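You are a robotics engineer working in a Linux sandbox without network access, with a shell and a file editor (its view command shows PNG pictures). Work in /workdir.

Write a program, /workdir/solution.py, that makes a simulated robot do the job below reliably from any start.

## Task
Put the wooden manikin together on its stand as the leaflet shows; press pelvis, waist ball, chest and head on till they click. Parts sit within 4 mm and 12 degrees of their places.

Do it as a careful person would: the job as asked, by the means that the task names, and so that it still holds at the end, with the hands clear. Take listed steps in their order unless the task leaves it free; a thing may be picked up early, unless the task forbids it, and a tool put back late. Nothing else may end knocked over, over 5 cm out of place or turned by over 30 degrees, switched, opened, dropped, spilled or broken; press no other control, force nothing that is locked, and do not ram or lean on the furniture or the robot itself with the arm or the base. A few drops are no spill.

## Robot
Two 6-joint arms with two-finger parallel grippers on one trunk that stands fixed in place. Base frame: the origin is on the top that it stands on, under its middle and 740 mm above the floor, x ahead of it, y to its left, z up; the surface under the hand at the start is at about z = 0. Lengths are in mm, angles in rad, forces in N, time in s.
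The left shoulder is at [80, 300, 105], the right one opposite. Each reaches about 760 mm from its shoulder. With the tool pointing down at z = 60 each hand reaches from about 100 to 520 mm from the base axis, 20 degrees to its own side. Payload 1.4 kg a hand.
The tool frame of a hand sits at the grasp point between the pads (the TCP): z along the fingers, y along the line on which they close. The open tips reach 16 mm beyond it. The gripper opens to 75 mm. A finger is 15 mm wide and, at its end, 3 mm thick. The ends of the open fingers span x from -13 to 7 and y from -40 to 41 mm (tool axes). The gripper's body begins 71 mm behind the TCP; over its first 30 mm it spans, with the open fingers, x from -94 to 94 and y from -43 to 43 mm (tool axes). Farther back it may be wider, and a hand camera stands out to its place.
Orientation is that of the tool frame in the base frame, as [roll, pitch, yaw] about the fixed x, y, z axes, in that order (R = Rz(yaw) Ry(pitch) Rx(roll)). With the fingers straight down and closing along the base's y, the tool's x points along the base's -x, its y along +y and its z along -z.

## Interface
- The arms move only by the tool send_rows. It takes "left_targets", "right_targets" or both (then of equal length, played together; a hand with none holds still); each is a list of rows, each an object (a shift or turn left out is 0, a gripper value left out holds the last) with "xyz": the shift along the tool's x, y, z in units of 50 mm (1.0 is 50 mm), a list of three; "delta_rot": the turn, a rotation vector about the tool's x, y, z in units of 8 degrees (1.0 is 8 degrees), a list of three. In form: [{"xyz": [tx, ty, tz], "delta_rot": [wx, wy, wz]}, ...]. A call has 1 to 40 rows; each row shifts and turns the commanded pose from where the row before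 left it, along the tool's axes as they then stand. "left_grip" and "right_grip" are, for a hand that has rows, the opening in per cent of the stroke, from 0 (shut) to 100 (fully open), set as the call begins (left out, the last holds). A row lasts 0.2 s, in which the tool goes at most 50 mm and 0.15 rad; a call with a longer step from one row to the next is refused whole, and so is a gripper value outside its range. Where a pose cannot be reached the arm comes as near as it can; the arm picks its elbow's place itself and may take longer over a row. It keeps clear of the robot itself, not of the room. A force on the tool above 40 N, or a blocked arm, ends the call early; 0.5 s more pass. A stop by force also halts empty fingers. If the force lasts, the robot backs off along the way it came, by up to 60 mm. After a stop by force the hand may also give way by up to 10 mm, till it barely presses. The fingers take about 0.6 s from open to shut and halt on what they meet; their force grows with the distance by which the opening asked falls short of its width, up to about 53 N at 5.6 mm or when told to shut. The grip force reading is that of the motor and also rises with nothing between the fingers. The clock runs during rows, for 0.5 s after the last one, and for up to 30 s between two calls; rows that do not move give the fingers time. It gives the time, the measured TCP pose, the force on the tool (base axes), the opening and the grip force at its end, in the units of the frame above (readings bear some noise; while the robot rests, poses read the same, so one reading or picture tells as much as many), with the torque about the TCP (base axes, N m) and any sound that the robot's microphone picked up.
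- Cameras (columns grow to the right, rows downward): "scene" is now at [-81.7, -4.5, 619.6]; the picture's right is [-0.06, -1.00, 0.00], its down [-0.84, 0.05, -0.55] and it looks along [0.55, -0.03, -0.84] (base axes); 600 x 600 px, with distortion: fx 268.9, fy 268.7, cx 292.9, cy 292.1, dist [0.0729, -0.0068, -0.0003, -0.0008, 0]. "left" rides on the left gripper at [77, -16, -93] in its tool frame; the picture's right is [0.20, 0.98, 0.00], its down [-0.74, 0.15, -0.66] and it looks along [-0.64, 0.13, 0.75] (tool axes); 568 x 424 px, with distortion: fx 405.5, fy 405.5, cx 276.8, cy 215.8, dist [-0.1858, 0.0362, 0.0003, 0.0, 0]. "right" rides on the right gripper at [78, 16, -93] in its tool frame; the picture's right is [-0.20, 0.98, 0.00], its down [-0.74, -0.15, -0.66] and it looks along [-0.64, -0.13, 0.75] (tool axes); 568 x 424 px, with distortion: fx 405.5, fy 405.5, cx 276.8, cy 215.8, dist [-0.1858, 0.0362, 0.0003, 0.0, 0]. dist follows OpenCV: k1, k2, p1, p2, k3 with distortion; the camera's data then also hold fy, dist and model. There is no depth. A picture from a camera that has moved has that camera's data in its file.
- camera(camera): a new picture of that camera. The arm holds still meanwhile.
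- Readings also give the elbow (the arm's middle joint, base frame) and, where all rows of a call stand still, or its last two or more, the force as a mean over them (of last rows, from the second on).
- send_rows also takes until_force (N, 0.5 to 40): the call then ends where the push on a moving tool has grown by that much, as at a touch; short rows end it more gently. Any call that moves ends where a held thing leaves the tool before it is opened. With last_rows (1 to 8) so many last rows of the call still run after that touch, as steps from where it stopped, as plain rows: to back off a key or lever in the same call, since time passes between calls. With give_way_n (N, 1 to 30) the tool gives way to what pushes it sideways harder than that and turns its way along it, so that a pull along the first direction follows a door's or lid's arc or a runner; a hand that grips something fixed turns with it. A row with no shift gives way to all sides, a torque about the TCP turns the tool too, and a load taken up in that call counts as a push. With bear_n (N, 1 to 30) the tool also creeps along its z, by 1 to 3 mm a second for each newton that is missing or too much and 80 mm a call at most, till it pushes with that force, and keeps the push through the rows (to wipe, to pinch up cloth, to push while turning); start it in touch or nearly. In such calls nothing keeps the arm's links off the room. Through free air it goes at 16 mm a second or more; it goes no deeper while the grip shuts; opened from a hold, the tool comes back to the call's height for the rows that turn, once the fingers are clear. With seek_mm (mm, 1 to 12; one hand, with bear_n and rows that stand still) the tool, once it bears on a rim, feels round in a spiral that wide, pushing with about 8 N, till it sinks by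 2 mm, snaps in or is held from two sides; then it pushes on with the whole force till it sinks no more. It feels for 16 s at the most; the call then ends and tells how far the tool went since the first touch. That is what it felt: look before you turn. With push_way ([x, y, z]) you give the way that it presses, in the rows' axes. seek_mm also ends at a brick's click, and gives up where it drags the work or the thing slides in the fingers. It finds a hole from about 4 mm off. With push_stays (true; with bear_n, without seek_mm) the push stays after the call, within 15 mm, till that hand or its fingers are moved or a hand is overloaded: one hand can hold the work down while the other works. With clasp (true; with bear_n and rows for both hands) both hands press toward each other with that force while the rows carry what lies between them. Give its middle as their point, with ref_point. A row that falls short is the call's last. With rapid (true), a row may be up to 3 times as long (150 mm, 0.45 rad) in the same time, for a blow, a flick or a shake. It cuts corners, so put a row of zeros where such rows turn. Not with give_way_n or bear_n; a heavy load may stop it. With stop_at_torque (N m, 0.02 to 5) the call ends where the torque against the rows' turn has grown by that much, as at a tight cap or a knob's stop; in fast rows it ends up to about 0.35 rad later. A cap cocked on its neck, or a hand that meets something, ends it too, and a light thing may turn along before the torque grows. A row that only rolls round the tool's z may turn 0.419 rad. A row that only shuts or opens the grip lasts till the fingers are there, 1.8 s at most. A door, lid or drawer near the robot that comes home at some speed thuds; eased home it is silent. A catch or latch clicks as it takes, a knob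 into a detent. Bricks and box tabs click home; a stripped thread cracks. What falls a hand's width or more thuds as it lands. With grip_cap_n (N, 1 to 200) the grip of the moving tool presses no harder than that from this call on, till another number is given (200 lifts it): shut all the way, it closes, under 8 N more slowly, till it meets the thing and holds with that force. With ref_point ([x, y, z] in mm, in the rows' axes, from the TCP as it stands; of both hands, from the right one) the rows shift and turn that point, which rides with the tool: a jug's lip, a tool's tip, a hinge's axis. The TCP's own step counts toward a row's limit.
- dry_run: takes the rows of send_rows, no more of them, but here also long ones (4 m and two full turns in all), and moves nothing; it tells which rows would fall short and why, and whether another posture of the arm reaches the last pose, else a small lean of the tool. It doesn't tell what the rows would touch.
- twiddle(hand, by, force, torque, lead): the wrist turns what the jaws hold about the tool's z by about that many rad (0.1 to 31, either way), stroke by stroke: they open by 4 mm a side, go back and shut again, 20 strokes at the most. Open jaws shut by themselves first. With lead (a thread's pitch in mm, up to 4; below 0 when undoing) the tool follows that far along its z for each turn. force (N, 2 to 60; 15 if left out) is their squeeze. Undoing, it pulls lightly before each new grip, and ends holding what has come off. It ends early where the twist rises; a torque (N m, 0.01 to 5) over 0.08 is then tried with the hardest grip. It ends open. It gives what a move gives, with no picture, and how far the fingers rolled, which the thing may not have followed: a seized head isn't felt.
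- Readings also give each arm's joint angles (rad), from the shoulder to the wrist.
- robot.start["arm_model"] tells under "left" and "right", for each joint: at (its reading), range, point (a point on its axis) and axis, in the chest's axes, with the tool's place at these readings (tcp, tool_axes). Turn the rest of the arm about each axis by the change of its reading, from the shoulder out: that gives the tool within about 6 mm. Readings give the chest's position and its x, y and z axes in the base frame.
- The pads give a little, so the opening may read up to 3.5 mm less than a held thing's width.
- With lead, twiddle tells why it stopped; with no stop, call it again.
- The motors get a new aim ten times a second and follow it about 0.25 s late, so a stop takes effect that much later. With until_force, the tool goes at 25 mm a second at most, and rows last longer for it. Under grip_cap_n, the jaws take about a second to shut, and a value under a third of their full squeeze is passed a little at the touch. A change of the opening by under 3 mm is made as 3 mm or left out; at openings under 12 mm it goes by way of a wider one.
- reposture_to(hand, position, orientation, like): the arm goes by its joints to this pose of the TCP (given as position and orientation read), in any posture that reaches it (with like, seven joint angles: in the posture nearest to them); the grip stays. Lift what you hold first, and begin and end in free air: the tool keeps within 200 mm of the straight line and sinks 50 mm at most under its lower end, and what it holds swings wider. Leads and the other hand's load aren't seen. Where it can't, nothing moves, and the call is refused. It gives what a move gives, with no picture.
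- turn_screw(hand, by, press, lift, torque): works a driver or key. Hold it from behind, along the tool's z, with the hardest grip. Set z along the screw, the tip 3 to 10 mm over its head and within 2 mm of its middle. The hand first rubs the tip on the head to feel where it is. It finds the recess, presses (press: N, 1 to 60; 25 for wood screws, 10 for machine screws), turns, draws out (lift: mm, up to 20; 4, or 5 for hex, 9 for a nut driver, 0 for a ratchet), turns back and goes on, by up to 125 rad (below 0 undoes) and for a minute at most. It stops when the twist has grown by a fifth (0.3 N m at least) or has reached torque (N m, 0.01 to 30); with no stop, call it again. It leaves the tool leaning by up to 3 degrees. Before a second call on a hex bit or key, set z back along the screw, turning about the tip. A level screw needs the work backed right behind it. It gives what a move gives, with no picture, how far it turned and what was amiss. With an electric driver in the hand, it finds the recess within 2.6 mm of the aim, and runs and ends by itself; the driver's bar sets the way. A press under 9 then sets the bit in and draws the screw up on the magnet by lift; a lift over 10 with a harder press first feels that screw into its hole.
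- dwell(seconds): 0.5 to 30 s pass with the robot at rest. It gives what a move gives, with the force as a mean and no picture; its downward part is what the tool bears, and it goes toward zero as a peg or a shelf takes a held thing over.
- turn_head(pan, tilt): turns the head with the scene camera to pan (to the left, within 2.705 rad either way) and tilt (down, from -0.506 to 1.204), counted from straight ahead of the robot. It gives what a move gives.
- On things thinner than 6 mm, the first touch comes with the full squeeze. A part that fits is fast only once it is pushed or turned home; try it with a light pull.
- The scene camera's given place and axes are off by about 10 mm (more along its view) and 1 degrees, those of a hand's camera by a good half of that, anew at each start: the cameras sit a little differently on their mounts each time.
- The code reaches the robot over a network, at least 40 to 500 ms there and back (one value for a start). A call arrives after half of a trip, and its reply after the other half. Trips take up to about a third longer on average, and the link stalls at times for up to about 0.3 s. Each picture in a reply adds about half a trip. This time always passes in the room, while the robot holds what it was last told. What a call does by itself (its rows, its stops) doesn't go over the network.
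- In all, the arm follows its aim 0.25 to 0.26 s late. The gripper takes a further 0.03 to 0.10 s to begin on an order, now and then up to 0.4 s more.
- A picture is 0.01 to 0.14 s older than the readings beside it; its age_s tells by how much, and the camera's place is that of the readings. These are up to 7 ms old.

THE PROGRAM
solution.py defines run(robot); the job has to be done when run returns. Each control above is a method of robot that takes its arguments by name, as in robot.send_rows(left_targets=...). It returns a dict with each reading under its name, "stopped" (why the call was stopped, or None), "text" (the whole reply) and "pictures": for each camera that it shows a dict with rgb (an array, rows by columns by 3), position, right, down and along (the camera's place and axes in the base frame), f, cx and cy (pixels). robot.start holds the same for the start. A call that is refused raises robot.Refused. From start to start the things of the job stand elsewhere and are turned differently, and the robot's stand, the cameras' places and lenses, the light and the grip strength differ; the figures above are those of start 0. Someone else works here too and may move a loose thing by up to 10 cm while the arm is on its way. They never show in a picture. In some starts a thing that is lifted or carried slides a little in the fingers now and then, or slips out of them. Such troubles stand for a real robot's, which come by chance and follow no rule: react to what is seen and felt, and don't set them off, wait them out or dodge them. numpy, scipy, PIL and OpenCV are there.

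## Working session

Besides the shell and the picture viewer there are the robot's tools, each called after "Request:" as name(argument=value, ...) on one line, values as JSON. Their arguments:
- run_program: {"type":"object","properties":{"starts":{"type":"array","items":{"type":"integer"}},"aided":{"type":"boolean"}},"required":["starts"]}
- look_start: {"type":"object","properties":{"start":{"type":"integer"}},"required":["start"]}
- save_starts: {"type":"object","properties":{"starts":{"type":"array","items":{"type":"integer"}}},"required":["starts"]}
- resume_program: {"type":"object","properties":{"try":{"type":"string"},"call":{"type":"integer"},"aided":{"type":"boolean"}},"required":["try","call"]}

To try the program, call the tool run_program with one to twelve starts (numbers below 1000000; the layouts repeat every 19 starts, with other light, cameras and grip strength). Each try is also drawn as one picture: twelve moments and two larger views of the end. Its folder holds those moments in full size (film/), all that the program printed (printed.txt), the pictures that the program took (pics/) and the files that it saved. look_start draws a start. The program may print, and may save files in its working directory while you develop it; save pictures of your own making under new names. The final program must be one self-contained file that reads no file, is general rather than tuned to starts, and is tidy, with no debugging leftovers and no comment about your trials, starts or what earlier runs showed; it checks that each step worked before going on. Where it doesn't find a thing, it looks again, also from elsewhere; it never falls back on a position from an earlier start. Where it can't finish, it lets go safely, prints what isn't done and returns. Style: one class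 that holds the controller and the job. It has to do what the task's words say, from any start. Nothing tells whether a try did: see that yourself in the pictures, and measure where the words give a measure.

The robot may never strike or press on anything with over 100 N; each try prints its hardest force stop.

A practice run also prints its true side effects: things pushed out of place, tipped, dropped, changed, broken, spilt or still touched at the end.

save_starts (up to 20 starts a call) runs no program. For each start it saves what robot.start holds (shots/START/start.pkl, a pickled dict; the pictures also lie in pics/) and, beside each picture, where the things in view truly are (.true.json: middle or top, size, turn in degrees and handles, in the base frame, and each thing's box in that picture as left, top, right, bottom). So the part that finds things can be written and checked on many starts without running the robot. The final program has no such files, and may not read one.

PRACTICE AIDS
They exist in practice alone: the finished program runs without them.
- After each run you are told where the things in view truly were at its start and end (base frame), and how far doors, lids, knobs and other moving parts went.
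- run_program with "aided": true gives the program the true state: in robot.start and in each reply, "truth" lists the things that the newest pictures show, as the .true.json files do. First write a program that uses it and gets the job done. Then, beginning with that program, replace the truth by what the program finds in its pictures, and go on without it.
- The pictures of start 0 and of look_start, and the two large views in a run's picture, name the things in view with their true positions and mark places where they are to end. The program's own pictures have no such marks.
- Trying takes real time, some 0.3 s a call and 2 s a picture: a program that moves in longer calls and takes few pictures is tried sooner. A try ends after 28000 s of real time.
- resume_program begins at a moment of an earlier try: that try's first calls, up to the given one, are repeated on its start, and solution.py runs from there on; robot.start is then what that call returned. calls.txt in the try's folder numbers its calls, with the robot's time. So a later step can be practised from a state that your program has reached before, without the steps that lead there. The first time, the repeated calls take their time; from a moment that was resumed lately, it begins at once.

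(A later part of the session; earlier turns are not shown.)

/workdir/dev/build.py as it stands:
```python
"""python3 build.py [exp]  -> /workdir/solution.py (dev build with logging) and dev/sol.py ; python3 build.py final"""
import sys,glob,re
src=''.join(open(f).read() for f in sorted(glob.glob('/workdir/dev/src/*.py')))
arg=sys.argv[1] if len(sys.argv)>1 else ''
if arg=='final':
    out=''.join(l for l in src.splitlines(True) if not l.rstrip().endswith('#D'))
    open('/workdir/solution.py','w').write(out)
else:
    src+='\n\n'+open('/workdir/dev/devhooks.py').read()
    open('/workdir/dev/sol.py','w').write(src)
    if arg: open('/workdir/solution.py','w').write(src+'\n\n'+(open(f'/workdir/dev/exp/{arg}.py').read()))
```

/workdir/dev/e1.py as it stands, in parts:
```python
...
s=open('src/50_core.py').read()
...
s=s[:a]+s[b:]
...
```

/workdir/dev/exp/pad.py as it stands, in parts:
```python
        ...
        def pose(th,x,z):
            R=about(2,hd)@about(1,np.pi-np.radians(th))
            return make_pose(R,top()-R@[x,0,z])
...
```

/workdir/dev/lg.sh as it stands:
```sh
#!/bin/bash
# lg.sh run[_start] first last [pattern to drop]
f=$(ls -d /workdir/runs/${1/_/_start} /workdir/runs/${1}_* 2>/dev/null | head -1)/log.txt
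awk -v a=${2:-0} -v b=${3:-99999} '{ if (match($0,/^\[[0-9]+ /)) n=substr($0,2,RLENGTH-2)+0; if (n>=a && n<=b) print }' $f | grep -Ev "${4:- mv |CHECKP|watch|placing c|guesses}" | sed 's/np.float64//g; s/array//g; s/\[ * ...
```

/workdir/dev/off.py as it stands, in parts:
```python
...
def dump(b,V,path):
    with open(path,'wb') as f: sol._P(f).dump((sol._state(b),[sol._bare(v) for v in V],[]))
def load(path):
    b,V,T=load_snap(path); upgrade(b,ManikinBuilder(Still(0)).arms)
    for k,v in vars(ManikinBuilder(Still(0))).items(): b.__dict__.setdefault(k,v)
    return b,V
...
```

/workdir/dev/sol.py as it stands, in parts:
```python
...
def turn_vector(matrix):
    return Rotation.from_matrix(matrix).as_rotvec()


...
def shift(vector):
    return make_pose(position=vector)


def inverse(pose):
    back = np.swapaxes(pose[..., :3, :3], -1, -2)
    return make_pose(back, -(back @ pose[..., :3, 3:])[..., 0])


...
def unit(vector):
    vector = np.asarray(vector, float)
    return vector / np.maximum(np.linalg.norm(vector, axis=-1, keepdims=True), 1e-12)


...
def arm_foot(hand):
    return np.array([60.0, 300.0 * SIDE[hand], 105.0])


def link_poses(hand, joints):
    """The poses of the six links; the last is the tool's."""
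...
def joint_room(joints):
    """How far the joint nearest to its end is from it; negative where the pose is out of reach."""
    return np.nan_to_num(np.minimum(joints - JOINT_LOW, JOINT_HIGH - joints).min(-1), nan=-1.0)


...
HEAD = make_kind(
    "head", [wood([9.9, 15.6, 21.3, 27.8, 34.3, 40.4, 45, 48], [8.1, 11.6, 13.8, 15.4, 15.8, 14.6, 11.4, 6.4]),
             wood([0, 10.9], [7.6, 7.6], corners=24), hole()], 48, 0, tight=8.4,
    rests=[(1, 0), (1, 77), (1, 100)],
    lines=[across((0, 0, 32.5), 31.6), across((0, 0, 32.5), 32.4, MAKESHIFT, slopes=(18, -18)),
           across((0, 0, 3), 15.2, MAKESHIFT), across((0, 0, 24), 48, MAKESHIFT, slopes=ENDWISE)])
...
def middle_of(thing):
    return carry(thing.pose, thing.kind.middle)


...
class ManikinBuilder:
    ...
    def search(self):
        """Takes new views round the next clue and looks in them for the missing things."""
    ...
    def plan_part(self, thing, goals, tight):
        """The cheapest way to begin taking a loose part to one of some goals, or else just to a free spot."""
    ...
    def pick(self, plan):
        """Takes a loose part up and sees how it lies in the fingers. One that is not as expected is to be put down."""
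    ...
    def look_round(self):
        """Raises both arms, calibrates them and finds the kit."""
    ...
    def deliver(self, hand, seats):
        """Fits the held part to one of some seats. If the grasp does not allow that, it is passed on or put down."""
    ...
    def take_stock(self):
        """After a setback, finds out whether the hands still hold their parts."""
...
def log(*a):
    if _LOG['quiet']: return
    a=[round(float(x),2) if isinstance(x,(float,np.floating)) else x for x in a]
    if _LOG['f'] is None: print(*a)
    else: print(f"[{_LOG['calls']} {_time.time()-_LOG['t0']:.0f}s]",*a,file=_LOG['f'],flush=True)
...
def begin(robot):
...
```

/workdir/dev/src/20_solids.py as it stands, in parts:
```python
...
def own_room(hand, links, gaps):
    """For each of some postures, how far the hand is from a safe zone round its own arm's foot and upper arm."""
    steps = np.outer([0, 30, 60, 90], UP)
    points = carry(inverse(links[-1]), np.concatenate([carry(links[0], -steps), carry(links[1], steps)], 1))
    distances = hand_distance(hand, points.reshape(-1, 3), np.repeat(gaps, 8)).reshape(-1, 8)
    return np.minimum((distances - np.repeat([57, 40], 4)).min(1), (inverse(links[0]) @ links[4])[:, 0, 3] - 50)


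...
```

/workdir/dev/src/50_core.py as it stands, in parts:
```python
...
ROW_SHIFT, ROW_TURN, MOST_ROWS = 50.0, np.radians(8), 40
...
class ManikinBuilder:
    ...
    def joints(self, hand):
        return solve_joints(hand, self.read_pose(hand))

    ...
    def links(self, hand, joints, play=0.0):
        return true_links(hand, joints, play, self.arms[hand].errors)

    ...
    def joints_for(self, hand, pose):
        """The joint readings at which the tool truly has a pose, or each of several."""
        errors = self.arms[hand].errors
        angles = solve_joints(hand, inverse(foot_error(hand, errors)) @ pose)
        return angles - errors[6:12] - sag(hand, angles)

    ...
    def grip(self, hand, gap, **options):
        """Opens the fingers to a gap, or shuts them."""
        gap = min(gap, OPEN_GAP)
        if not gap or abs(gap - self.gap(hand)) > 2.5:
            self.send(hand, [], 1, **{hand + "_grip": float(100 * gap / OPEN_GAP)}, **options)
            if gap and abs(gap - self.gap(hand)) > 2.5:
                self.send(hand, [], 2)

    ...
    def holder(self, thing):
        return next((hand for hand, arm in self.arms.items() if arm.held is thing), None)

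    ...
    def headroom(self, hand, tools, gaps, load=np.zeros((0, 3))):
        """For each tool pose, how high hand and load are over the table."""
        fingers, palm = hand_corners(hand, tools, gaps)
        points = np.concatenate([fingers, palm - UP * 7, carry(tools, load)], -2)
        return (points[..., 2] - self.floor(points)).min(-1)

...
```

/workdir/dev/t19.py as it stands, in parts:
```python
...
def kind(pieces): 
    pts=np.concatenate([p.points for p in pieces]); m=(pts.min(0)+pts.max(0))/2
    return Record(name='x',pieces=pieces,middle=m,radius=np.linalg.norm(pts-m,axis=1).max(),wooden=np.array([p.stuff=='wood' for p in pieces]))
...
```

```bash
cd /workdir/dev && cat > exp/h2.py <<'EOF'
def run(robot):
    b=begin(robot)
    try:
        b.look_round(); t=next(t for t in b.things if t.kind is HEAD)
        for _ in range(8):
            b.checkpoint()
            try:
                if t.stopovers: break
                if b.holder(t): b.deliver(b.holder(t),[])
                elif b.clues: b.search()
                else:
                    for tight in (False,True):
                        plan=b.plan_part(t,[],tight)
                        if np.isfinite(plan.cost): break
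                    log('PLAN',plan.hand,plan.purpose,plan.manner.spare,plan.cost,middle_of(t),plan.width,np.degrees(b.joints_for(plan.hand,t.pose@plan.grasp)))
                    b.pick(plan)
            except Setback as e: log('SETBACK',e); b.take_stock()
    except Exception: log(_tb.format_exc()); print(_tb.format_exc()[-400:])
EOF
python3 build.py h2
```

```text
(no output)
```

Request:
run_program(starts=[2,21], aided=true)

```text
start 2: the program ran to its end; ended at 277 s after 98 calls; force stops 0; side effects: none; picture: runs/044_start2/film.png
truly, at the start (base frame, mm): manikin foot middle [263.0, 306.0, 25.0], turned 36.0 degrees; manikin shin middle [194.0, -77.0, 44.0], turned -109.0 degrees; manikin thigh middle [98.0, 47.0, 37.0], turned -147.0 degrees; manikin foot middle [411.0, 57.0, 25.0], turned -29.0 degrees; manikin shin middle [178.0, 53.0, 44.0], turned 174.0 degrees; manikin thigh middle [204.0, 167.0, 46.0], turned 156.0 degrees; manikin arm middle [375.0, 261.0, 88.0], turned 90.0 degrees; manikin arm middle [375.0, -231.0, 88.0], turned -90.0 degrees; manikin pelvis middle [287.0, -107.0, 30.0], turned -72.0 degrees; manikin waist ball middle [146.0, -149.0, 17.0], turned -18.0 degrees; manikin chest middle [256.0, -250.0, 27.0], turned -43.0 degrees; manikin head middle [135.0, -271.0, 13.0], turned -149.0 degrees; folded orange t-shirt middle [285.0, 482.0, 31.0], turned -89.0 degrees; folded orange t-shirt middle [293.0, 487.0, 10.0], turned -91.0 degrees; white tray middle [320.0, -490.0, 13.0], turned -90.0 degrees; blue towel middle [279.0, -491.0, 27.0], its own corners [[326.0, -529.0, 7.0], [379.0, -424.0, 9.0], [221.0, -399.0, 7.0], [194.0, -583.0, 50.0]], 24% lying open
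truly, at the end (base frame, mm): manikin foot middle [263.0, 306.0, 25.0], turned 36.0 degrees; manikin shin middle [194.0, -77.0, 44.0], turned -109.0 degrees; manikin thigh middle [98.0, 47.0, 37.0], turned -147.0 degrees; manikin foot middle [411.0, 57.0, 25.0], turned -29.0 degrees; manikin shin middle [178.0, 53.0, 44.0], turned 174.0 degrees; manikin thigh middle [204.0, 167.0, 46.0], turned 156.0 degrees; manikin arm middle [375.0, 261.0, 88.0], turned 90.0 degrees; manikin arm middle [375.0, -231.0, 88.0], turned -90.0 degrees; manikin pelvis middle [287.0, -107.0, 30.0], turned -72.0 degrees; manikin waist ball middle [146.0, -149.0, 17.0], turned -18.0 degrees; manikin chest middle [256.0, -250.0, 27.0], turned -43.0 degrees; manikin head middle [135.0, -271.0, 13.0], turned -149.0 degrees; folded orange t-shirt middle [285.0, 482.0, 31.0], turned -89.0 degrees; folded orange t-shirt middle [293.0, 487.0, 10.0], turned -91.0 degrees; blue towel middle [279.0, -491.0, 27.0], its own corners [[326.0, -529.0, 7.0], [379.0, -424.0, 9.0], [221.0, -399.0, 7.0], [194.0, -583.0, 50.0]], 24% lying open; manikin stand middle [285.0, 10.0, 94.0], turned -90.0 degrees

start 21: the program ran to its end; ended at 237 s after 97 calls; force stops 0; side effects: none; picture: runs/044_start21/film.png
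truly, at the start (base frame, mm): manikin foot middle [263.0, 306.0, 25.0], turned 36.0 degrees; manikin shin middle [194.0, -77.0, 44.0], turned -109.0 degrees; manikin thigh middle [98.0, 47.0, 37.0], turned -147.0 degrees; manikin foot middle [411.0, 57.0, 25.0], turned -29.0 degrees; manikin shin middle [178.0, 53.0, 44.0], turned 174.0 degrees; manikin thigh middle [204.0, 167.0, 46.0], turned 156.0 degrees; manikin arm middle [375.0, 261.0, 88.0], turned 90.0 degrees; manikin arm middle [375.0, -231.0, 88.0], turned -90.0 degrees; manikin pelvis middle [287.0, -107.0, 30.0], turned -72.0 degrees; manikin waist ball middle [146.0, -149.0, 17.0], turned -18.0 degrees; manikin chest middle [256.0, -250.0, 27.0], turned -43.0 degrees; manikin head middle [135.0, -271.0, 13.0], turned -149.0 degrees; folded orange t-shirt middle [285.0, 482.0, 31.0], turned -89.0 degrees; white tray middle [320.0, -490.0, 13.0], turned -90.0 degrees; folded orange t-shirt middle [293.0, 487.0, 10.0], turned -91.0 degrees; blue towel middle [279.0, -491.0, 27.0], its own corners [[326.0, -529.0, 7.0], [379.0, -424.0, 9.0], [221.0, -399.0, 7.0], [194.0, -583.0, 50.0]], 24% lying open
truly, at the end (base frame, mm): manikin foot middle [263.0, 306.0, 25.0], turned 36.0 degrees; manikin shin middle [194.0, -77.0, 44.0], turned -109.0 degrees; manikin thigh middle [98.0, 47.0, 37.0], turned -147.0 degrees; manikin foot middle [411.0, 57.0, 25.0], turned -29.0 degrees; manikin shin middle [178.0, 53.0, 44.0], turned 174.0 degrees; manikin thigh middle [204.0, 167.0, 46.0], turned 156.0 degrees; manikin arm middle [375.0, 261.0, 88.0], turned 90.0 degrees; manikin arm middle [375.0, -231.0, 88.0], turned -90.0 degrees; manikin waist ball middle [146.0, -149.0, 17.0], turned -18.0 degrees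; manikin chest middle [256.0, -250.0, 27.0], turned -43.0 degrees; manikin head middle [135.0, -271.0, 13.0], turned -149.0 degrees; folded orange t-shirt middle [285.0, 482.0, 31.0], turned -89.0 degrees; folded orange t-shirt middle [293.0, 487.0, 10.0], turned -91.0 degrees; blue towel middle [279.0, -491.0, 27.0], its own corners [[326.0, -529.0, 7.0], [379.0, -424.0, 9.0], [221.0, -399.0, 7.0], [194.0, -583.0, 50.0]], 24% lying open; manikin stand middle [285.0, 10.0, 94.0], turned -90.0 degrees; white tray middle [320.0, -490.0, 13.0], turned -90.0 degrees
```

```bash
cd /workdir/dev && for n in 2 21; do grep -E "PLAN|SETBACK|recheck" /workdir/runs/044_start$n/log.txt | cut -c1-170; done; W=330 ./lg.sh 044_21 56 64 'blob|CHECK|kit|calib' | tail -9
```

```text
[56 141s] PLAN right put down 8 23.91 [ 119.92 -268.27   13.45] 32.8 [ 80.28   0.31 143.36  66.    96.29 -43.63]
[60 165s] SETBACK the right arm stopped: out of reach
[60 165s] PLAN right put down 8 25.27 [ 119.92 -268.27   13.45] 32.8 [ -0.56  -6.19 144.7   66.23  88.81  47.65]
[62 173s] recheck head [-1.75 -0.05  1.31 -0.22 -0.22  0.07] 0.87 83
[66 176s] SETBACK the right arm stopped: out of reach
[66 178s] PLAN right put down 8 29.02 [ 118.12 -268.32   14.64] 32.8 [ -0.32  -7.08 144.95  66.65  88.94  47.89]
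[68 182s] recheck head [-0.01  0.88  0.22 -0.46  0.65  0.24] 0.86 83
[72 186s] SETBACK the right arm stopped: out of reach
[72 187s] PLAN right put down 8 26.99 [ 118.1  -267.45   14.87] 32.8 [  30.89  -20.93  146.22   74.38   74.7  -103.89]
[74 197s] recheck head [ 0.35 -0.98  0.2  -0.09 -1.   -0.24] 0.75 99
[76 200s] SETBACK the right arm stopped: out of reach
[76 201s] PLAN right put down 8 26.97 [ 118.44 -268.36   14.8 ] 32.8 [ 24.59 -21.8  146.72  70.35 100.18  77.95]
[78 210s] recheck head [-0.44  0.43 -0.37  0.76  0.05 -0.09] 0.86 76
[80 213s] SETBACK the right arm stopped: out of reach
[80 215s] PLAN right put down 8 28.81 [ 118.03 -267.99   14.69] 32.8 [ 10.24 -16.26 146.27  67.98  93.87  61.02]
[82 219s] recheck head [ 0.11  0.02  0.36 -0.34 -0.07  0.21] 0.87 82
[85 221s] SETBACK the right arm stopped: out of reach
[85 223s] PLAN right put down 8 29.38 [ 118.07 -267.99   14.92] 32.8 [  31.19  -21.14  146.29   74.36   74.93 -103.58]
[87 233s] recheck head [ 0.66 -0.54 -0.12  0.19 -0.42 -0.33] 0.77 99
[90 236s] SETBACK the right arm stopped: out of reach
[90 238s] PLAN right put down 8 26.64 [ 118.8  -268.47   14.76] 32.8 [ 61.52 -18.2  146.27  68.44  86.69 -67.54]
[92 242s] recheck head [ 1.25 -0.26  0.43 -0.78  0.08  0.1 ] 0.85 102
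[95 245s] SETBACK the right arm stopped: out of reach
[56 137s] PLAN right put down 8 24.66 [ 119.41 -268.45   12.95] 32.8 [ 79.93   0.73 143.24  65.99  96.02 -43.46]
[60 158s] SETBACK the right arm stopped: out of reach
[60 159s] PLAN right put down 8 25.91 [ 119.41 -268.45   12.95] 32.8 [ 23.12 -20.53 146.68  69.6   99.77  77.04]
[62 166s] recheck head [-1.41  0.74  1.44 -0.3   0.13  0.67] 0.86 79
[65 169s] SETBACK the right arm stopped: out of reach
[65 170s] PLAN right put down 8 26.97 [ 117.79 -267.85   14.32] 32.8 [  0.03  -6.65 144.87  66.64  88.94  48.51]
[67 174s] recheck head [ 0.09  0.37  0.57 -0.12  0.   -0.19] 0.87 87
[71 177s] SETBACK the right arm stopped: out of reach
[71 179s] PLAN right put down 8 26.84 [ 117.95 -267.42   14.85] 32.8 [ 46.87 -21.85 146.42  71.09  80.14 -84.41]
[73 187s] recheck head [ 1.21 -1.25  0.24 -0.81 -1.33  0.01] 0.73 100
[77 190s] SETBACK the right arm stopped: out of reach
[77 191s] PLAN right put down 8 27.49 [ 119.03 -268.6    14.51] 32.8 [ 41.35 -21.08 146.25  73.54 106.38  98.04]
[79 199s] recheck head [-0.81  0.2  -0.65  1.17  0.73 -0.27] 0.83 70
[83 202s] SETBACK the right arm stopped: out of reach
[83 204s] PLAN right put down 8 27.95 [ 118.38 -268.44   14.42] 32.8 [  30.45  -20.38  146.16   74.36   74.88 -103.71]
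[85 212s] recheck head [ 0.04  0.59  0.59 -0.29 -0.45  0.21] 0.74 99
[89 214s] SETBACK the right arm stopped: out of reach
[89 216s] PLAN right put down 8 27.44 [ 118.3  -267.88   14.8 ] 32.8 [ 61.81 -17.72 146.08  68.47  86.58 -67.05]
[91 221s] recheck head [ 1.49 -0.93  0.52 -0.32 -0.53 -0.25] 0.84 94
[93 223s] SETBACK the right arm stopped: out of reach
[93 225s] PLAN right put down 8 27.92 [ 119.83 -268.72   15.08] 32.8 [ 72.73  -9.09 144.8   67.01  92.37 -53.32]
[95 230s] SETBACK the right arm stopped: out of reach
[56 90s] [-2.19 4.03 -0.35 -0.25 -0.45 -0.03 -0.3 0.14 0.02 4.11 -1.44 0.81 1.7 -1.91 -3.38 0.04 -0.72]
[56 137s] PLAN right put down 8 24.66 [119.41 -268.45 12.95] 32.8 [79.93 0.73 143.24 65.99 96.02 -43.46]
[57 151s] mv r 1 {'right_grip': 54.4} at [295.3 -407.8 231.7] lag [0.8 -0.8 -0.1] F [0.6, 0.6, 0.8] gap 41.1 0.0 
[58 157s] mv r 29 at [122.4 -223.4 59.3] lag [9.1 10.1 3.9] F [-0.5, 1.5, 0.8] gap 41.1 0.2 ["right hand out of reach, approached as far as the arm can: row 24 (row 24: the arm would meet the robot's body; short by 5.0 mm and 0.052 rad)"]
[60 158s] SETBACK the right arm stopped: out of reach
[60 159s] PLAN right put down 8 25.91 [119.41 -268.45 12.95] 32.8 [23.12 -20.53 146.68 69.6 99.77 77.04]
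[61 166s] mv r 33 at [127.1 -247.9 63. ] lag [0.3 0.2 0.6] F [-0.7, -0.1, 0.4] gap 41.1 0.1 
[62 166s] recheck head [-1.41 0.74 1.44 -0.3 0.13 0.67] 0.86 79
[63 167s] mv r 3 at [122.7 -251. 52. ] lag [3.1 2.1 8.5] F [2.0, 0.4, 0.6] gap 41.1 0.0 ["right hand out of reach, approached as far as the arm can: row 3 (row 3: the arm would meet the robot's body; short by 7.0 mm and 0.0 rad)"]
```

```bash
cd /workdir/dev && cat > exp/d2.py <<'EOF'
def run(robot):
    b=begin(robot); out=[]
    try:
        t=next(t for t in b.things if t.kind.name=='head'); t.pose=shift((-1.5,0.3,1.4))@t.pose; hand='right'
        tools=((t.pose@HEAD.spins)[None]@HEAD.grasps.poses[:,None]).reshape(-1,4,4); W=np.repeat(HEAD.grasps.widths,30)
        b.grip(hand,40); q=b.joints_for(hand,tools); ok=np.nonzero((joint_room(q)>0.03)&(b.headroom(hand,tools,W+8)>-1.5)&(W<40))[0]
        room=own_room(hand,b.links(hand,q[ok]),W[ok]+8); inward=unit((arm_foot(hand)-middle_of(t))*(1,1,0))
        for k in (-room).argsort()[:330]:
            i=ok[k]; qs=b.joints_for(hand,shift(np.outer(np.arange(-30,16,1.5),inward))@tools[i])
            if joint_room(qs).min()<0: continue
            line=np.r_[np.linspace(b.joints(hand),qs[0],10)[1:-1],qs]
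            aims=list(link_poses(hand,line)[-1]); steps=[inverse(a)@e for a,e in zip([b.arms[hand].aim]+aims,aims)]
            rows=[{"xyz":(s[:3,3]/ROW_SHIFT).tolist(),"delta_rot":(turn_vector(s[:3,:3])/ROW_TURN).tolist()} for s in steps]
            r=b.robot.dry_run(**{hand+'_targets':rows}); out.append((i,room[k],tools[i],b.headroom(hand,tools[i],W[i]+8),line,r['text']))
        _pk.dump(out,open('dry.pkl','wb'))
    except Exception: log(_tb.format_exc()); print(_tb.format_exc()[-400:])
EOF
python3 build.py d2; echo /workdir/runs/044_start21/ck_0056.pkl > resume.txt
```

```text
(no output)
```

Request:
resume_program(try="044_start21", call=56)

```text
start 21: the program ran to its end; ended at 139 s after 326 calls; force stops 0; side effects: none; picture: runs/045_start21/film.png
truly, at the start (base frame, mm): manikin foot middle [263.0, 306.0, 25.0], turned 36.0 degrees; manikin shin middle [194.0, -77.0, 44.0], turned -109.0 degrees; manikin thigh middle [98.0, 47.0, 37.0], turned -147.0 degrees; manikin foot middle [411.0, 57.0, 25.0], turned -29.0 degrees; manikin shin middle [178.0, 53.0, 44.0], turned 174.0 degrees; manikin thigh middle [204.0, 167.0, 46.0], turned 156.0 degrees; manikin arm middle [375.0, 261.0, 88.0], turned 90.0 degrees; manikin arm middle [375.0, -231.0, 88.0], turned -90.0 degrees; manikin pelvis middle [287.0, -107.0, 30.0], turned -72.0 degrees; manikin waist ball middle [146.0, -149.0, 17.0], turned -18.0 degrees; manikin chest middle [256.0, -250.0, 27.0], turned -43.0 degrees; manikin head middle [135.0, -271.0, 13.0], turned -149.0 degrees; folded orange t-shirt middle [285.0, 482.0, 31.0], turned -89.0 degrees; white tray middle [320.0, -490.0, 13.0], turned -90.0 degrees; folded orange t-shirt middle [293.0, 487.0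, 10.0], turned -91.0 degrees; blue towel middle [279.0, -491.0, 27.0], its own corners [[326.0, -529.0, 7.0], [379.0, -424.0, 9.0], [221.0, -399.0, 7.0], [194.0, -583.0, 50.0]], 24% lying open
truly, at the end (base frame, mm): manikin foot middle [263.0, 306.0, 25.0], turned 36.0 degrees; manikin shin middle [194.0, -77.0, 44.0], turned -109.0 degrees; manikin thigh middle [98.0, 47.0, 37.0], turned -147.0 degrees; manikin foot middle [411.0, 57.0, 25.0], turned -29.0 degrees; manikin shin middle [178.0, 53.0, 44.0], turned 174.0 degrees; manikin thigh middle [204.0, 167.0, 46.0], turned 156.0 degrees; manikin arm middle [375.0, 261.0, 88.0], turned 90.0 degrees; manikin arm middle [375.0, -231.0, 88.0], turned -90.0 degrees; manikin pelvis middle [287.0, -107.0, 30.0], turned -72.0 degrees; manikin waist ball middle [146.0, -149.0, 17.0], turned -18.0 degrees; manikin chest middle [256.0, -250.0, 27.0], turned -43.0 degrees; manikin head middle [135.0, -271.0, 13.0], turned -149.0 degrees; folded orange t-shirt middle [285.0, 482.0, 31.0], turned -89.0 degrees; blue towel middle [279.0, -491.0, 27.0], its own corners [[326.0, -529.0, 7.0], [379.0, -424.0, 9.0], [221.0, -399.0, 7.0], [194.0, -583.0, 50.0]], 24% lying open; folded orange t-shirt middle [293.0, 487.0, 10.0], turned -91.0 degrees; white tray middle [320.0, -490.0, 13.0], turned -90.0 degrees
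```

```bash
cd /workdir/dev && cat > t47.py <<'EOF'
from off import *
import re
D=pickle.load(open(sorted(glob.glob('/workdir/runs/*_start21/dry.pkl'))[-1],'rb')); R=[]
for i,room,tool,hr,line,t in D:
    m=re.search(r'[Rr]ows? (\d+)',t); n=int(m.group(1)) if m else 41
    R.append((-30+1.5*(n-9),room,hr,HEAD.grasps.worth[i//30],*tool[:3,2],*tool[:3,1],*np.degrees(line[28])))
R=np.array(R); print(len(R)); print(R[(-R[:,0]).argsort()[:22]]); print(np.histogram(R[:,0],[-99,-20,-10,-5,0,3,6,9,30])[0]); print(np.corrcoef(R[:,0],R[:,1])[0,1])
EOF
./r t47.py
```

```text
325
[[ 18.   -40.26  -0.74   0.    -0.14   0.07  -0.99   0.8    0.6   -0.07  -3.67 -34.45 154.38  64.42  87.76  48.42]
 [ 18.   -39.3   -1.11   0.     0.11  -0.26  -0.96   0.8    0.6   -0.07  40.31 -44.94 154.33  71.28 106.66  92.45]
 [ 18.   -39.75  -1.05   0.    -0.2    0.16  -0.97   0.8    0.6   -0.07 -10.16 -27.95 153.85  63.26  84.71  41.64]
 [ 18.   -38.9    3.21  -0.1   -0.14   0.07  -0.99   0.8    0.6   -0.07  -3.81 -34.62 153.51  65.47  87.79  48.27]
 [ 18.   -30.14   6.57  -8.7   -0.23   0.01  -0.97   0.75   0.64  -0.17   2.81 -26.87 149.82  66.6   90.4   52.1 ]
 [ 18.   -38.38   2.82  -0.1   -0.2    0.16  -0.97   0.8    0.6   -0.07 -10.4  -28.13 152.99  64.33  84.77  41.41]
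 [ 18.   -37.89   8.49  -1.2    0.11  -0.26  -0.96   0.8    0.6   -0.07  42.21 -44.7  152.08  73.79 106.48  94.41]
 [ 18.   -37.36   5.72  -0.5   -0.2    0.16  -0.97   0.8    0.6   -0.07 -10.57 -28.26 152.34  65.12  84.81  41.24]
 [ 18.   -31.43   3.65  -8.    -0.23   0.01  -0.97   0.75   0.64  -0.17   2.84 -26.77 150.47  65.85  90.39  52.12]
 [ 18.   -31.87   4.37  -8.    -0.1   -0.14  -0.98   0.71   0.68  -0.17  18.86 -34.21 150.97  67.44  97.15  64.11]
 [ 18.   -31.98   6.96  -8.7   -0.21   0.02  -0.98   0.8    0.59  -0.16   0.72 -29.17 150.54  67.06  90.04  53.79]
 [ 18.   -32.02   6.16  -8.7    0.04  -0.28  -0.96   0.67   0.72  -0.18  38.97 -36.83 150.36  70.66 105.22  80.24]
 [ 18.   -32.1    4.03  -8.    -0.21   0.02  -0.98   0.8    0.59  -0.16   0.76 -29.07 151.19  66.31  90.03  53.82]
 [ 18.   -32.29   4.38  -8.    -0.1   -0.14  -0.98   0.83   0.53  -0.16  17.24 -36.78 151.59  69.26  97.4   73.47]
 [ 18.   -36.51   8.62  -1.2   -0.2    0.16  -0.97   0.8    0.6   -0.07 -10.74 -28.36 151.69  65.9   84.85  41.07]
 [ 18.   -31.46   7.34  -8.7   -0.1   -0.14  -0.98   0.83   0.53  -0.16  17.43 -36.81 150.92  69.98  97.37  73.65]
 [ 18.   -31.49   7.32  -8.7   -0.1   -0.14  -0.98   0.71   0.68  -0.17  19.02 -34.28 150.3   68.19  97.12  64.27]
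 [ 18.   -32.04   3.28  -8.     0.04  -0.28  -0.96   0.67   0.72  -0.18  38.56 -36.84 151.02  69.91 105.28  79.82]
 [ 10.5  -18.81  -0.02  -8.7   -0.58   0.2   -0.79   0.66   0.69  -0.31  -7.89   4.79 142.73  66.36  85.01  38.14]
 [  9.   -23.29  -1.13  -8.7   -0.5   -0.23  -0.83   0.62   0.57  -0.54  16.03  -1.95 141.35  70.23  96.33  66.35]
 [  9.   -23.32  -0.71  -8.7   -0.38  -0.39  -0.84   0.66   0.53  -0.54  27.49  -6.19 141.89  71.87 101.12  79.23]
 [  9.   -23.35  -0.66  -8.7   -0.38  -0.39  -0.84   0.52   0.66  -0.54  28.22  -3.97 141.15  70.46 100.72  68.88]]
[176  68  19  13  15   7   4  23]
0.40878574866619405
```

```bash
cd /workdir/dev; ls; wc -l src/*.py; ls /workdir/runs | tail -5; cp -r src /workdir/tmp/src_bak9; python3 build.py main
```

```text
__pycache__
armv.py
armv2.py
build.py
calib.py
carve.py
cdrv.py
chk.py
coarse.py
core0.py
design.py
devhooks.py
dims.py
drv.py
e1.py
ed.py
exp
fake.py
fake2.py
fitkin.py
fitkin2.py
fitkin3.py
fitshape.py
ins.py
kin.py
lg.sh
meas.py
mon.sh
off.py
par.sh
pics.py
r
resume.txt
sfm.py
shapes.py
sheet.py
shp.py
shp2.py
slides.py
sol.py
src
t1.py
t10.py
t11.py
t12.py
t13.py
t14.py
t15.py
t16.py
t17.py
t18.py
t19.py
t2.py
t20.py
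t21.py
t22.py
t23.py
t24.py
t25.py
t26.py
t27.py
t28.py
t29.py
t3.py
t30.py
t31.py
t32.py
t33.py
t34.py
t35.py
t36.py
t37.py
t38.py
t39.py
t4.py
t40.py
t41.py
t42.py
t43.py
t44.py
t45.py
t46.py
t47.py
t5.py
t6.py
t7.py
t8.py
t9.py
tip.py
    96 src/00_head.py
   140 src/10_arm.py
   145 src/20_solids.py
   235 src/25_kinds.py
   112 src/30_pictures.py
   184 src/40_edges.py
   293 src/50_core.py
   369 src/60_seeing.py
   261 src/70_planning.py
   269 src/80_handling.py
   118 src/90_job.py
  2222 total
041_start54
042_start2
044_start2
044_start21
045_start21
```

```bash
cd /workdir/dev; cat src/00_head.py src/10_arm.py src/20_solids.py
```

```text
"""Puts the wooden drawing manikin together on its stand.

Lengths are in mm, angles in rad. A pose is a 4 x 4 matrix. A part's own frame has its origin in the
middle of its underside and its z along its length.
"""
from contextlib import suppress
from itertools import combinations, product
from types import SimpleNamespace as Record

import cv2
import numpy as np
from scipy import ndimage, sparse
from scipy.sparse.csgraph import connected_components
from scipy.spatial import ConvexHull, cKDTree
from scipy.spatial.distance import cdist
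from scipy.spatial.transform import Rotation
from scipy.special import softmax

HANDS = ("left", "right")
SIDE = {"left": 1.0, "right": -1.0}
OTHER = {"left": "right", "right": "left"}
UP = np.array([0.0, 0.0, 1.0])


# ---------------------------------------------------------------- poses

def turn(vector):
    """The rotation matrix of a rotation vector, or of each of several."""
    return Rotation.from_rotvec(np.asarray(vector, float)).as_matrix()


def turn_vector(matrix):
    return Rotation.from_matrix(matrix).as_rotvec()


def about(axis, angle):
    """The rotation matrix about axis 0, 1 or 2, for an angle or an array of angles."""
    angle = np.asarray(angle, float)
    i, j = (axis + 1) % 3, (axis + 2) % 3
    matrix = np.zeros(angle.shape + (3, 3))
    matrix[..., axis, axis] = 1
    matrix[..., i, i] = matrix[..., j, j] = np.cos(angle)
    matrix[..., j, i] = np.sin(angle)
    matrix[..., i, j] = -np.sin(angle)
    return matrix


def make_pose(rotation=np.eye(3), position=(0, 0, 0)):
    rotation, position = np.asarray(rotation, float), np.asarray(position, float)
    pose = np.zeros(np.broadcast_shapes(rotation.shape[:-2], position.shape[:-1]) + (4, 4))
    pose[..., :3, :3], pose[..., :3, 3], pose[..., 3, 3] = rotation, position, 1
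    return pose


def shift(vector):
    return make_pose(position=vector)


def inverse(pose):
    back = np.swapaxes(pose[..., :3, :3], -1, -2)
    return make_pose(back, -(back @ pose[..., :3, 3:])[..., 0])


def carry(pose, points):
    """Points given in a pose's frame, in the frame that the pose is given in."""
    origin = pose[:3, 3] if pose.ndim == 2 else pose[..., None, :3, 3]
    return np.asarray(points, float) @ np.swapaxes(pose[..., :3, :3], -1, -2) + origin


def nudge(pose, step):
    """The pose shifted by step[:3] and turned about its own origin by step[3:], both in the base axes."""
    return make_pose(turn(step[3:]) @ pose[:3, :3], pose[:3, 3] + step[:3])


def deviation(pose, reference):
    """The nudge that takes the reference to the pose."""
    return np.r_[pose[:3, 3] - reference[:3, 3], turn_vector(pose[:3, :3] @ reference[:3, :3].T)]


def unit(vector):
    vector = np.asarray(vector, float)
    return vector / np.maximum(np.linalg.norm(vector, axis=-1, keepdims=True), 1e-12)


def cross_matrix(vector):
    return np.cross(np.eye(3), np.asarray(vector, float)[..., None, :])


def angle_between(a, b):
    return np.arccos(np.clip(np.sum(unit(a) * unit(b), -1), -1, 1))


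def heading_of(pose):
    return np.arctan2(pose[1, 0], pose[0, 0])


# ---------------------------------------------------------------- the arm

SHOULDER, UPPER_ARM, FOREARM, FOREARM_BEND, WRIST = 20.0, 264.0, 252.25, 0.2401, 74.0
TCP_OFFSET = np.array([44.0, 0.0, 166.2])
JOINT_LOW = np.array([-2.583, -1.536, 0.45, -1.536, 0.035, -2.059])
JOINT_HIGH = np.array([3.019, 2.059, 3.054, 1.536, 3.107, 2.059])
JOINT_LEVERS = np.array([450.0, 450.0, 400.0, 270.0, 220.0, 140.0])
JOINT_SAG = np.radians([0, 0.04, 0.08, 0.24, 0.7, 0])             # per N m of load
JOINT_STIFFNESS = np.array([80, 80, 80, 10, 10, 10]) * 1e3       # N mm per rad
JOINT_PLAY = np.radians([0.115, 0.01, 0, 0, 0.055, 0.02])
LINK_MASSES = ((1, 1.47, (0, 0, 132)), (2, 0.98, (-30, 0, 122)), (3, 0.47, (0, 0, 37)),
               (4, 0.4, (0, 0, 10)), (5, 0.7, (-34, 0, -96)))

# An arm's errors: its camera's shift and turn on the mount, the joints' zeros, its foot's shift and lean.
ERROR_SPREAD = np.r_[4, 4, 8, [0.012] * 3, [0.03] * 6, [7] * 3, 0.005, 0.015]
ERROR_COUNT = len(ERROR_SPREAD)


def arm_foot(hand):
    return np.array([60.0, 300.0 * SIDE[hand], 105.0])


def link_poses(hand, joints):
    """The poses of the six links; the last is the tool's."""
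    q, side = np.moveaxis(np.asarray(joints, float), -1, 0), SIDE[hand]
    steps = ((about(2, -side * q[0]), arm_foot(hand)),
             (about(1, q[1]), (SHOULDER, 0, 0)),
             (about(1, q[2]), (0, 0, UPPER_ARM)),
             (about(1, q[3]), (-FOREARM * np.sin(FOREARM_BEND), 0, FOREARM * np.cos(FOREARM_BEND))),
             (about(0, -side * (q[4] - np.pi / 2)), (0, 0, WRIST)),
             (about(2, -side * q[5]), (0, 0, 0)))
    poses = [np.eye(4)]
    for rotation, position in steps:
        poses.append(poses[-1] @ make_pose(rotation, position))
    return poses[1:-1] + [poses[-1] @ shift(TCP_OFFSET)]


def joint_axes(hand, links):
    """Each joint's direction and a point on it."""
    side = SIDE[hand]
    ways = [links[i][..., :3, axis] * sign
            for i, (axis, sign) in enumerate(((2, -side), (1, 1), (1, 1), (1, 1), (0, -side), (2, -side)))]
    return np.stack(ways, -2), np.stack([links[i][..., :3, 3] for i in (0, 1, 2, 3, 4, 4)], -2)


def solve_joints(hand, pose):
    """The joint angles that give a tool pose; nan where it is too far."""
    rotation, side = pose[..., :3, :3], SIDE[hand]
    wrist = pose[..., :3, 3] - rotation @ TCP_OFFSET - arm_foot(hand)
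    heading = np.arctan2(wrist[..., 1], wrist[..., 0])
    local = about(2, -heading) @ rotation
    pitch = (np.arctan2(local[..., 0, 2], local[..., 2, 2]) + 0.8) % (2 * np.pi) - 0.8
    swing = np.arcsin(np.clip(-local[..., 1, 2], -1, 1))
    out = np.hypot(wrist[..., 0], wrist[..., 1]) - SHOULDER - WRIST * np.sin(pitch)
    up = wrist[..., 2] - WRIST * np.cos(pitch)
    cosine = (out ** 2 + up ** 2 - UPPER_ARM ** 2 - FOREARM ** 2) / (2 * UPPER_ARM * FOREARM)
    bend = np.arccos(np.where(np.abs(cosine) <= 1, cosine, np.nan))
    lean = np.arctan2(out, up) - np.arctan2(FOREARM * np.sin(bend), UPPER_ARM + FOREARM * np.cos(bend))
    rest = about(0, -swing) @ about(1, -pitch) @ local
    roll = np.arctan2(rest[..., 1, 0], rest[..., 0, 0])
    elbow = bend + FOREARM_BEND
    return np.stack([-side * heading, lean, elbow, pitch - lean - elbow, np.pi / 2 - side * swing, -side * roll], -1)


def joint_room(joints):
    """How far the joint nearest to its end is from it; negative where the pose is out of reach."""
    return np.nan_to_num(np.minimum(joints - JOINT_LOW, JOINT_HIGH - joints).min(-1), nan=-1.0)


def sag(hand, joints):
    """How far the joints give under the arm's own weight."""
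    links = link_poses(hand, joints)
    ways, points = joint_axes(hand, links)
    torque = 0.0
    for link, mass, middle in LINK_MASSES:
        lever = (links[link] @ np.r_[middle, 1])[..., None, :3] - points
        torque = torque + (np.cross(lever, UP * -9.81e-3 * mass) * ways).sum(-1) * (np.arange(6) <= link)
    return JOINT_SAG * torque


def foot_error(hand, errors):
    return make_pose(turn(np.r_[errors[15:], 0]), arm_foot(hand) + errors[12:15]) @ shift(-arm_foot(hand))


def true_links(hand, joints, play, errors):
    """Where the links truly are at these joint readings."""
    angles = joints + errors[6:12] + sag(hand, joints) - JOINT_PLAY * play
    foot = foot_error(hand, errors)
    return [foot @ link for link in link_poses(hand, angles)]


def true_camera(hand, joints, play, errors, mount):
    """Where the hand's camera truly is, and how that changes with each of the arm's errors."""
    links = true_links(hand, joints, play, errors)
    pose = links[-1] @ mount @ make_pose(turn(errors[3:6]), errors[:3])
    ways, points = joint_axes(hand, links)
    change = np.zeros((6, ERROR_COUNT))
    change[:3, :3] = change[3:, 3:6] = pose[:3, :3]
    change[:, 6:12] = np.r_[np.cross(ways, pose[:3, 3] - points).T, ways.T]
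    change[:3, 12:15] = np.eye(3)
    change[:, 15:] = np.r_[-cross_matrix(pose[:3, 3] - arm_foot(hand)), np.eye(3)][:, :2]
    return pose, change


def joint_span(a, b):
    """About how far the hand goes between two sets of joint angles."""
    return np.linalg.norm((a - b) * JOINT_LEVERS, axis=-1)


def connect(start, goal, is_free, chance):
    """Joint angles from start to goal with free straight lines between them, by a random tree from each; or None."""
    if is_free(start, goal):
        return [start, goal]
    trees = [[[start]], [[goal]]]
    for attempt in range(300):
        mine, theirs = trees[attempt % 2], trees[1 - attempt % 2]
        sample = mine[0][0] + (goal - start) * chance.uniform(-0.3, 0.3) * (attempt > 5)
        sample[1] -= chance.uniform(0.1, 0.6)
        sample = np.clip(sample + chance.normal(0, min(0.01 * attempt, 0.5), 6), JOINT_LOW + 0.12, JOINT_HIGH - 0.12)
        branch = min(mine, key=lambda way: joint_span(way[-1], sample))
        if is_free(branch[-1], sample):
            mine.append(branch + [sample])
            for other in sorted(theirs, key=lambda way: joint_span(way[-1], sample))[:2]:
                if is_free(sample, other[-1]):
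                    return tighten((mine[-1] + other[::-1])[::-1 if attempt % 2 else 1], is_free, chance)
    return None


def tighten(path, is_free, chance):
    """The path with its corners drawn in as far as it stays free."""
    for _ in range(30):
        if len(path) > 2:
            k = chance.integers(1, len(path) - 1)
            before, corner, after = path[k - 1:k + 2]
            drawn = corner + ((before + after) / 2 - corner) * chance.uniform(0, 1) * (chance.random(6) < 0.6)
            if len(path) > 3 and is_free(before, after):
                del path[k]
            elif is_free(before, drawn) and is_free(drawn, after):
                path[k] = drawn
    return path


# ---------------------------------------------------------------- solids

def solid(points, stuff=None):
    """The convex hull of some points. Its outline is looked for in pictures only if it has a stuff."""
    points = np.asarray(points, float)
    hull = ConvexHull(points)
    points = points[hull.vertices]
    middle = (points.min(0) + points.max(0)) / 2
    return Record(points=points, planes=np.unique(hull.equations.round(5), axis=0), stuff=stuff,
                  middle=middle, radius=np.linalg.norm(points - middle, axis=1).max())


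def block(xs, ys, zs, stuff=None):
    return solid(list(product(xs, ys, zs)), stuff)


def bevelled(xs, ys, zs, stuff, bevel=0.7):
    ends = np.array([xs, ys, zs])
    return solid([corner for face in np.eye(3) for corner in product(*ends + np.outer(1 - face, (bevel, -bevel)))], stuff)


def loft(rows, stuff=None, at=(0, 0, 0), power=2.0, corners=32):
    """A solid round about z, from rows of (z, radius) or (z, half depth, half width); a higher power is squarer."""
    angles = np.arange(corners) * 2 * np.pi / corners
    ring = np.c_[np.cos(angles), np.sin(angles)]
    ring *= (1 + (np.pi / corners) ** 2 / 3) / np.linalg.norm(ring, power, axis=1, keepdims=True)
    return solid(np.concatenate([np.c_[ring * row[1:], np.full(corners, row[0])] for row in rows]) + at, stuff)


def ball(middle, radius, low, high, stuff, at=(0, 0, 0)):
    """A ball on the z axis, cut flat at two heights."""
    angles = np.linspace(*np.arcsin(np.clip((np.array([low, high]) - middle) / radius, -0.99, 0.99)), 9)
    return loft(np.c_[middle + radius * np.sin(angles), radius * np.cos(angles)], stuff, at, corners=24)


def skin(pieces, spacing):
    """Points about that far apart all over some solids."""
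    found = []
    for piece in pieces:
        corners = piece.points[ConvexHull(piece.points).simplices]
        steps = int(np.linalg.norm(corners - np.roll(corners, 1, 1), axis=2).max() / spacing * 2) + 1
        shares = np.array([(i, j, steps - i - j) for i in range(steps + 1) for j in range(steps + 1 - i)]) / steps
        found.append((shares @ corners).reshape(-1, 3))
    found = np.concatenate(found)
    return found[np.unique(np.round(found / spacing), axis=0, return_index=True)[1]]


def as_balls(points, radius):
    return np.c_[points, np.full(len(points), radius)]


def bundle(pieces, margins):
    """Solids, each grown by a margin, in the form that distance_to takes."""
    planes = [piece.planes - [0, 0, 0, margin] for piece, margin in zip(pieces, margins)]
    return np.concatenate(planes).astype(np.float32), np.cumsum([0] + [len(p) for p in planes[:-1]])


def distance_to(bundled, points):
    planes, starts = bundled
    return np.maximum.reduceat(planes[:, :3] @ points.astype(np.float32).T + planes[:, 3:], starts).min(0)


# ---------------------------------------------------------------- the hand

def finger_piece(rows):
    """A piece of the finger on the tool's +y side, from rows of (z, lowest x, highest x, thickness)."""
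    return solid([(x, y, z) for z, low, high, thick in rows for x in (low, high) for y in (0, thick)])


FINGER = [finger_piece([(16, -6, 6, 3), (-12, -32, 7, 7)]),
          finger_piece([(-12, -32, 7, 7), (-32, -50, 8, 15), (-65, -50, 9, 27)]),
          finger_piece([(-32, -50, -49, 15), (-52, -95, -49, 22), (-65, -95, -49, 27)])]
PALM = [block((-96, 9), (-43, 43), (-63, -88)),
        loft([(-88, 31), (-190, 31)], at=(-44, 0, 0), corners=8),
        block((-96, -60), (-25, 25), (-88, -114)),
        solid([(x, y + dy, z + dz) for x, y, z in ((-14, 8, -122), (85, 16, -110))
               for dy in (-6, 6) for dz in (-7, 7)]),
        block((70, 103), (2, 32), (-92, -124))]
FINGER_BUNDLE = bundle(FINGER, (0, 1, 3))
PALM_BUNDLE = bundle(PALM, [5] * len(PALM))
FINGER_CORNERS = np.concatenate([piece.points for piece in FINGER])
PALM_CORNERS = np.concatenate([piece.points for piece in PALM])
HAND_MIDDLE, HAND_HALF = np.array([[3.0], [0.0], [-90.0]]), np.array([[105.0], [68.0], [107.0]])
OPEN_GAP, LEAST_GAP, EMPTY_GAP, AMPLE_ROOM = 75.0, 13.0, 1.5, 12.0
FINGER_SKIN, PALM_SKIN = np.r_[skin(FINGER[:1], 4), skin(FINGER[1:], 10)], skin(PALM, 16)
ARM_BALLS = ([(1, (0, 0, z), 55) for z in (60, 110, 160, 210, 264)] + [(2, (-60, 0, z), 48) for z in (40, 90, 140, 190, 245)]
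             + [(3, (0, 0, 40), 46), (3, (0, 0, 74), 46), (3, (-42, 0, 74), 44)])


def hand_distance(hand, points, gap):
    """How far points given in the tool frame are from the hand."""
    x, y, z = points.T
    return np.minimum(distance_to(FINGER_BUNDLE, np.c_[x, np.abs(y) - gap / 2, z]),
                      distance_to(PALM_BUNDLE, np.c_[x, -SIDE[hand] * y, z]))


def hand_room(hand, tool, gap, balls):
    """How far the hand is from some rows of (x, y, z, radius), as long as that is not ample."""
    local = tool[:3, :3].T @ (balls[:, :3] - tool[:3, 3]).T
    near = (np.abs(local - HAND_MIDDLE) - HAND_HALF).max(0) < balls[:, 3] + AMPLE_ROOM
    return (hand_distance(hand, local[:, near].T, gap) - balls[near, 3]).min(initial=AMPLE_ROOM)


def hand_corners(hand, tools, gaps):
    """The corners of the fingers and those of the rest of the hand, for each tool pose."""
    finger = FINGER_CORNERS + np.multiply.outer(gaps, [(0, 0.5, 0)])
    return (carry(tools, np.concatenate([finger, finger * (1, -1, 1)], -2)),
            carry(tools, PALM_CORNERS * (1, -SIDE[hand], 1)))


def hand_skin(hand, gap):
    """Points all over a hand, in its tool frame."""
    finger = FINGER_SKIN + (0, gap / 2, 0)
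    return np.r_[finger, finger * (1, -1, 1), PALM_SKIN * (1, -SIDE[hand], 1)]


def opening(width, manner):
    """How wide the fingers open round a part. Round a peg they stay over the face that it stands on."""
    return np.minimum(width + np.where(width < THIN, 7, manner.spare), OPEN_GAP)


def hands_room(giver, taking, given_width, taken_width):
    """How near two hands get as one takes a part from the other. The taker's pose is in the giver's tool frame."""
    taker = OTHER[giver]
    coming = carry(taking @ shift(np.outer([0, -14, -30], UP)), hand_skin(taker, opening(taken_width, MEETING)))
    room = hand_distance(giver, coming.reshape(-1, 3), given_width).min()
    if room < 0:
        return room
    return min(room, hand_distance(giver, carry(taking, hand_skin(taker, taken_width)), given_width + 9).min() + 1)


def own_room(hand, links, gaps):
    """For each of some postures, how far the hand is from a safe zone round its own arm's foot and upper arm."""
    steps = np.outer([0, 30, 60, 90], UP)
    points = carry(inverse(links[-1]), np.concatenate([carry(links[0], -steps), carry(links[1], steps)], 1))
    distances = hand_distance(hand, points.reshape(-1, 3), np.repeat(gaps, 8)).reshape(-1, 8)
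    return np.minimum((distances - np.repeat([57, 40], 4)).min(1), (inverse(links[0]) @ links[4])[:, 0, 3] - 50)


def arm_balls(links):
    """The middles of balls that cover the arm's links, and their radii."""
    middles = np.stack([(links[link] @ np.r_[place, 1])[..., :3] for link, place, _ in ARM_BALLS], -2)
    return middles, np.array([radius for _, _, radius in ARM_BALLS], float)
```

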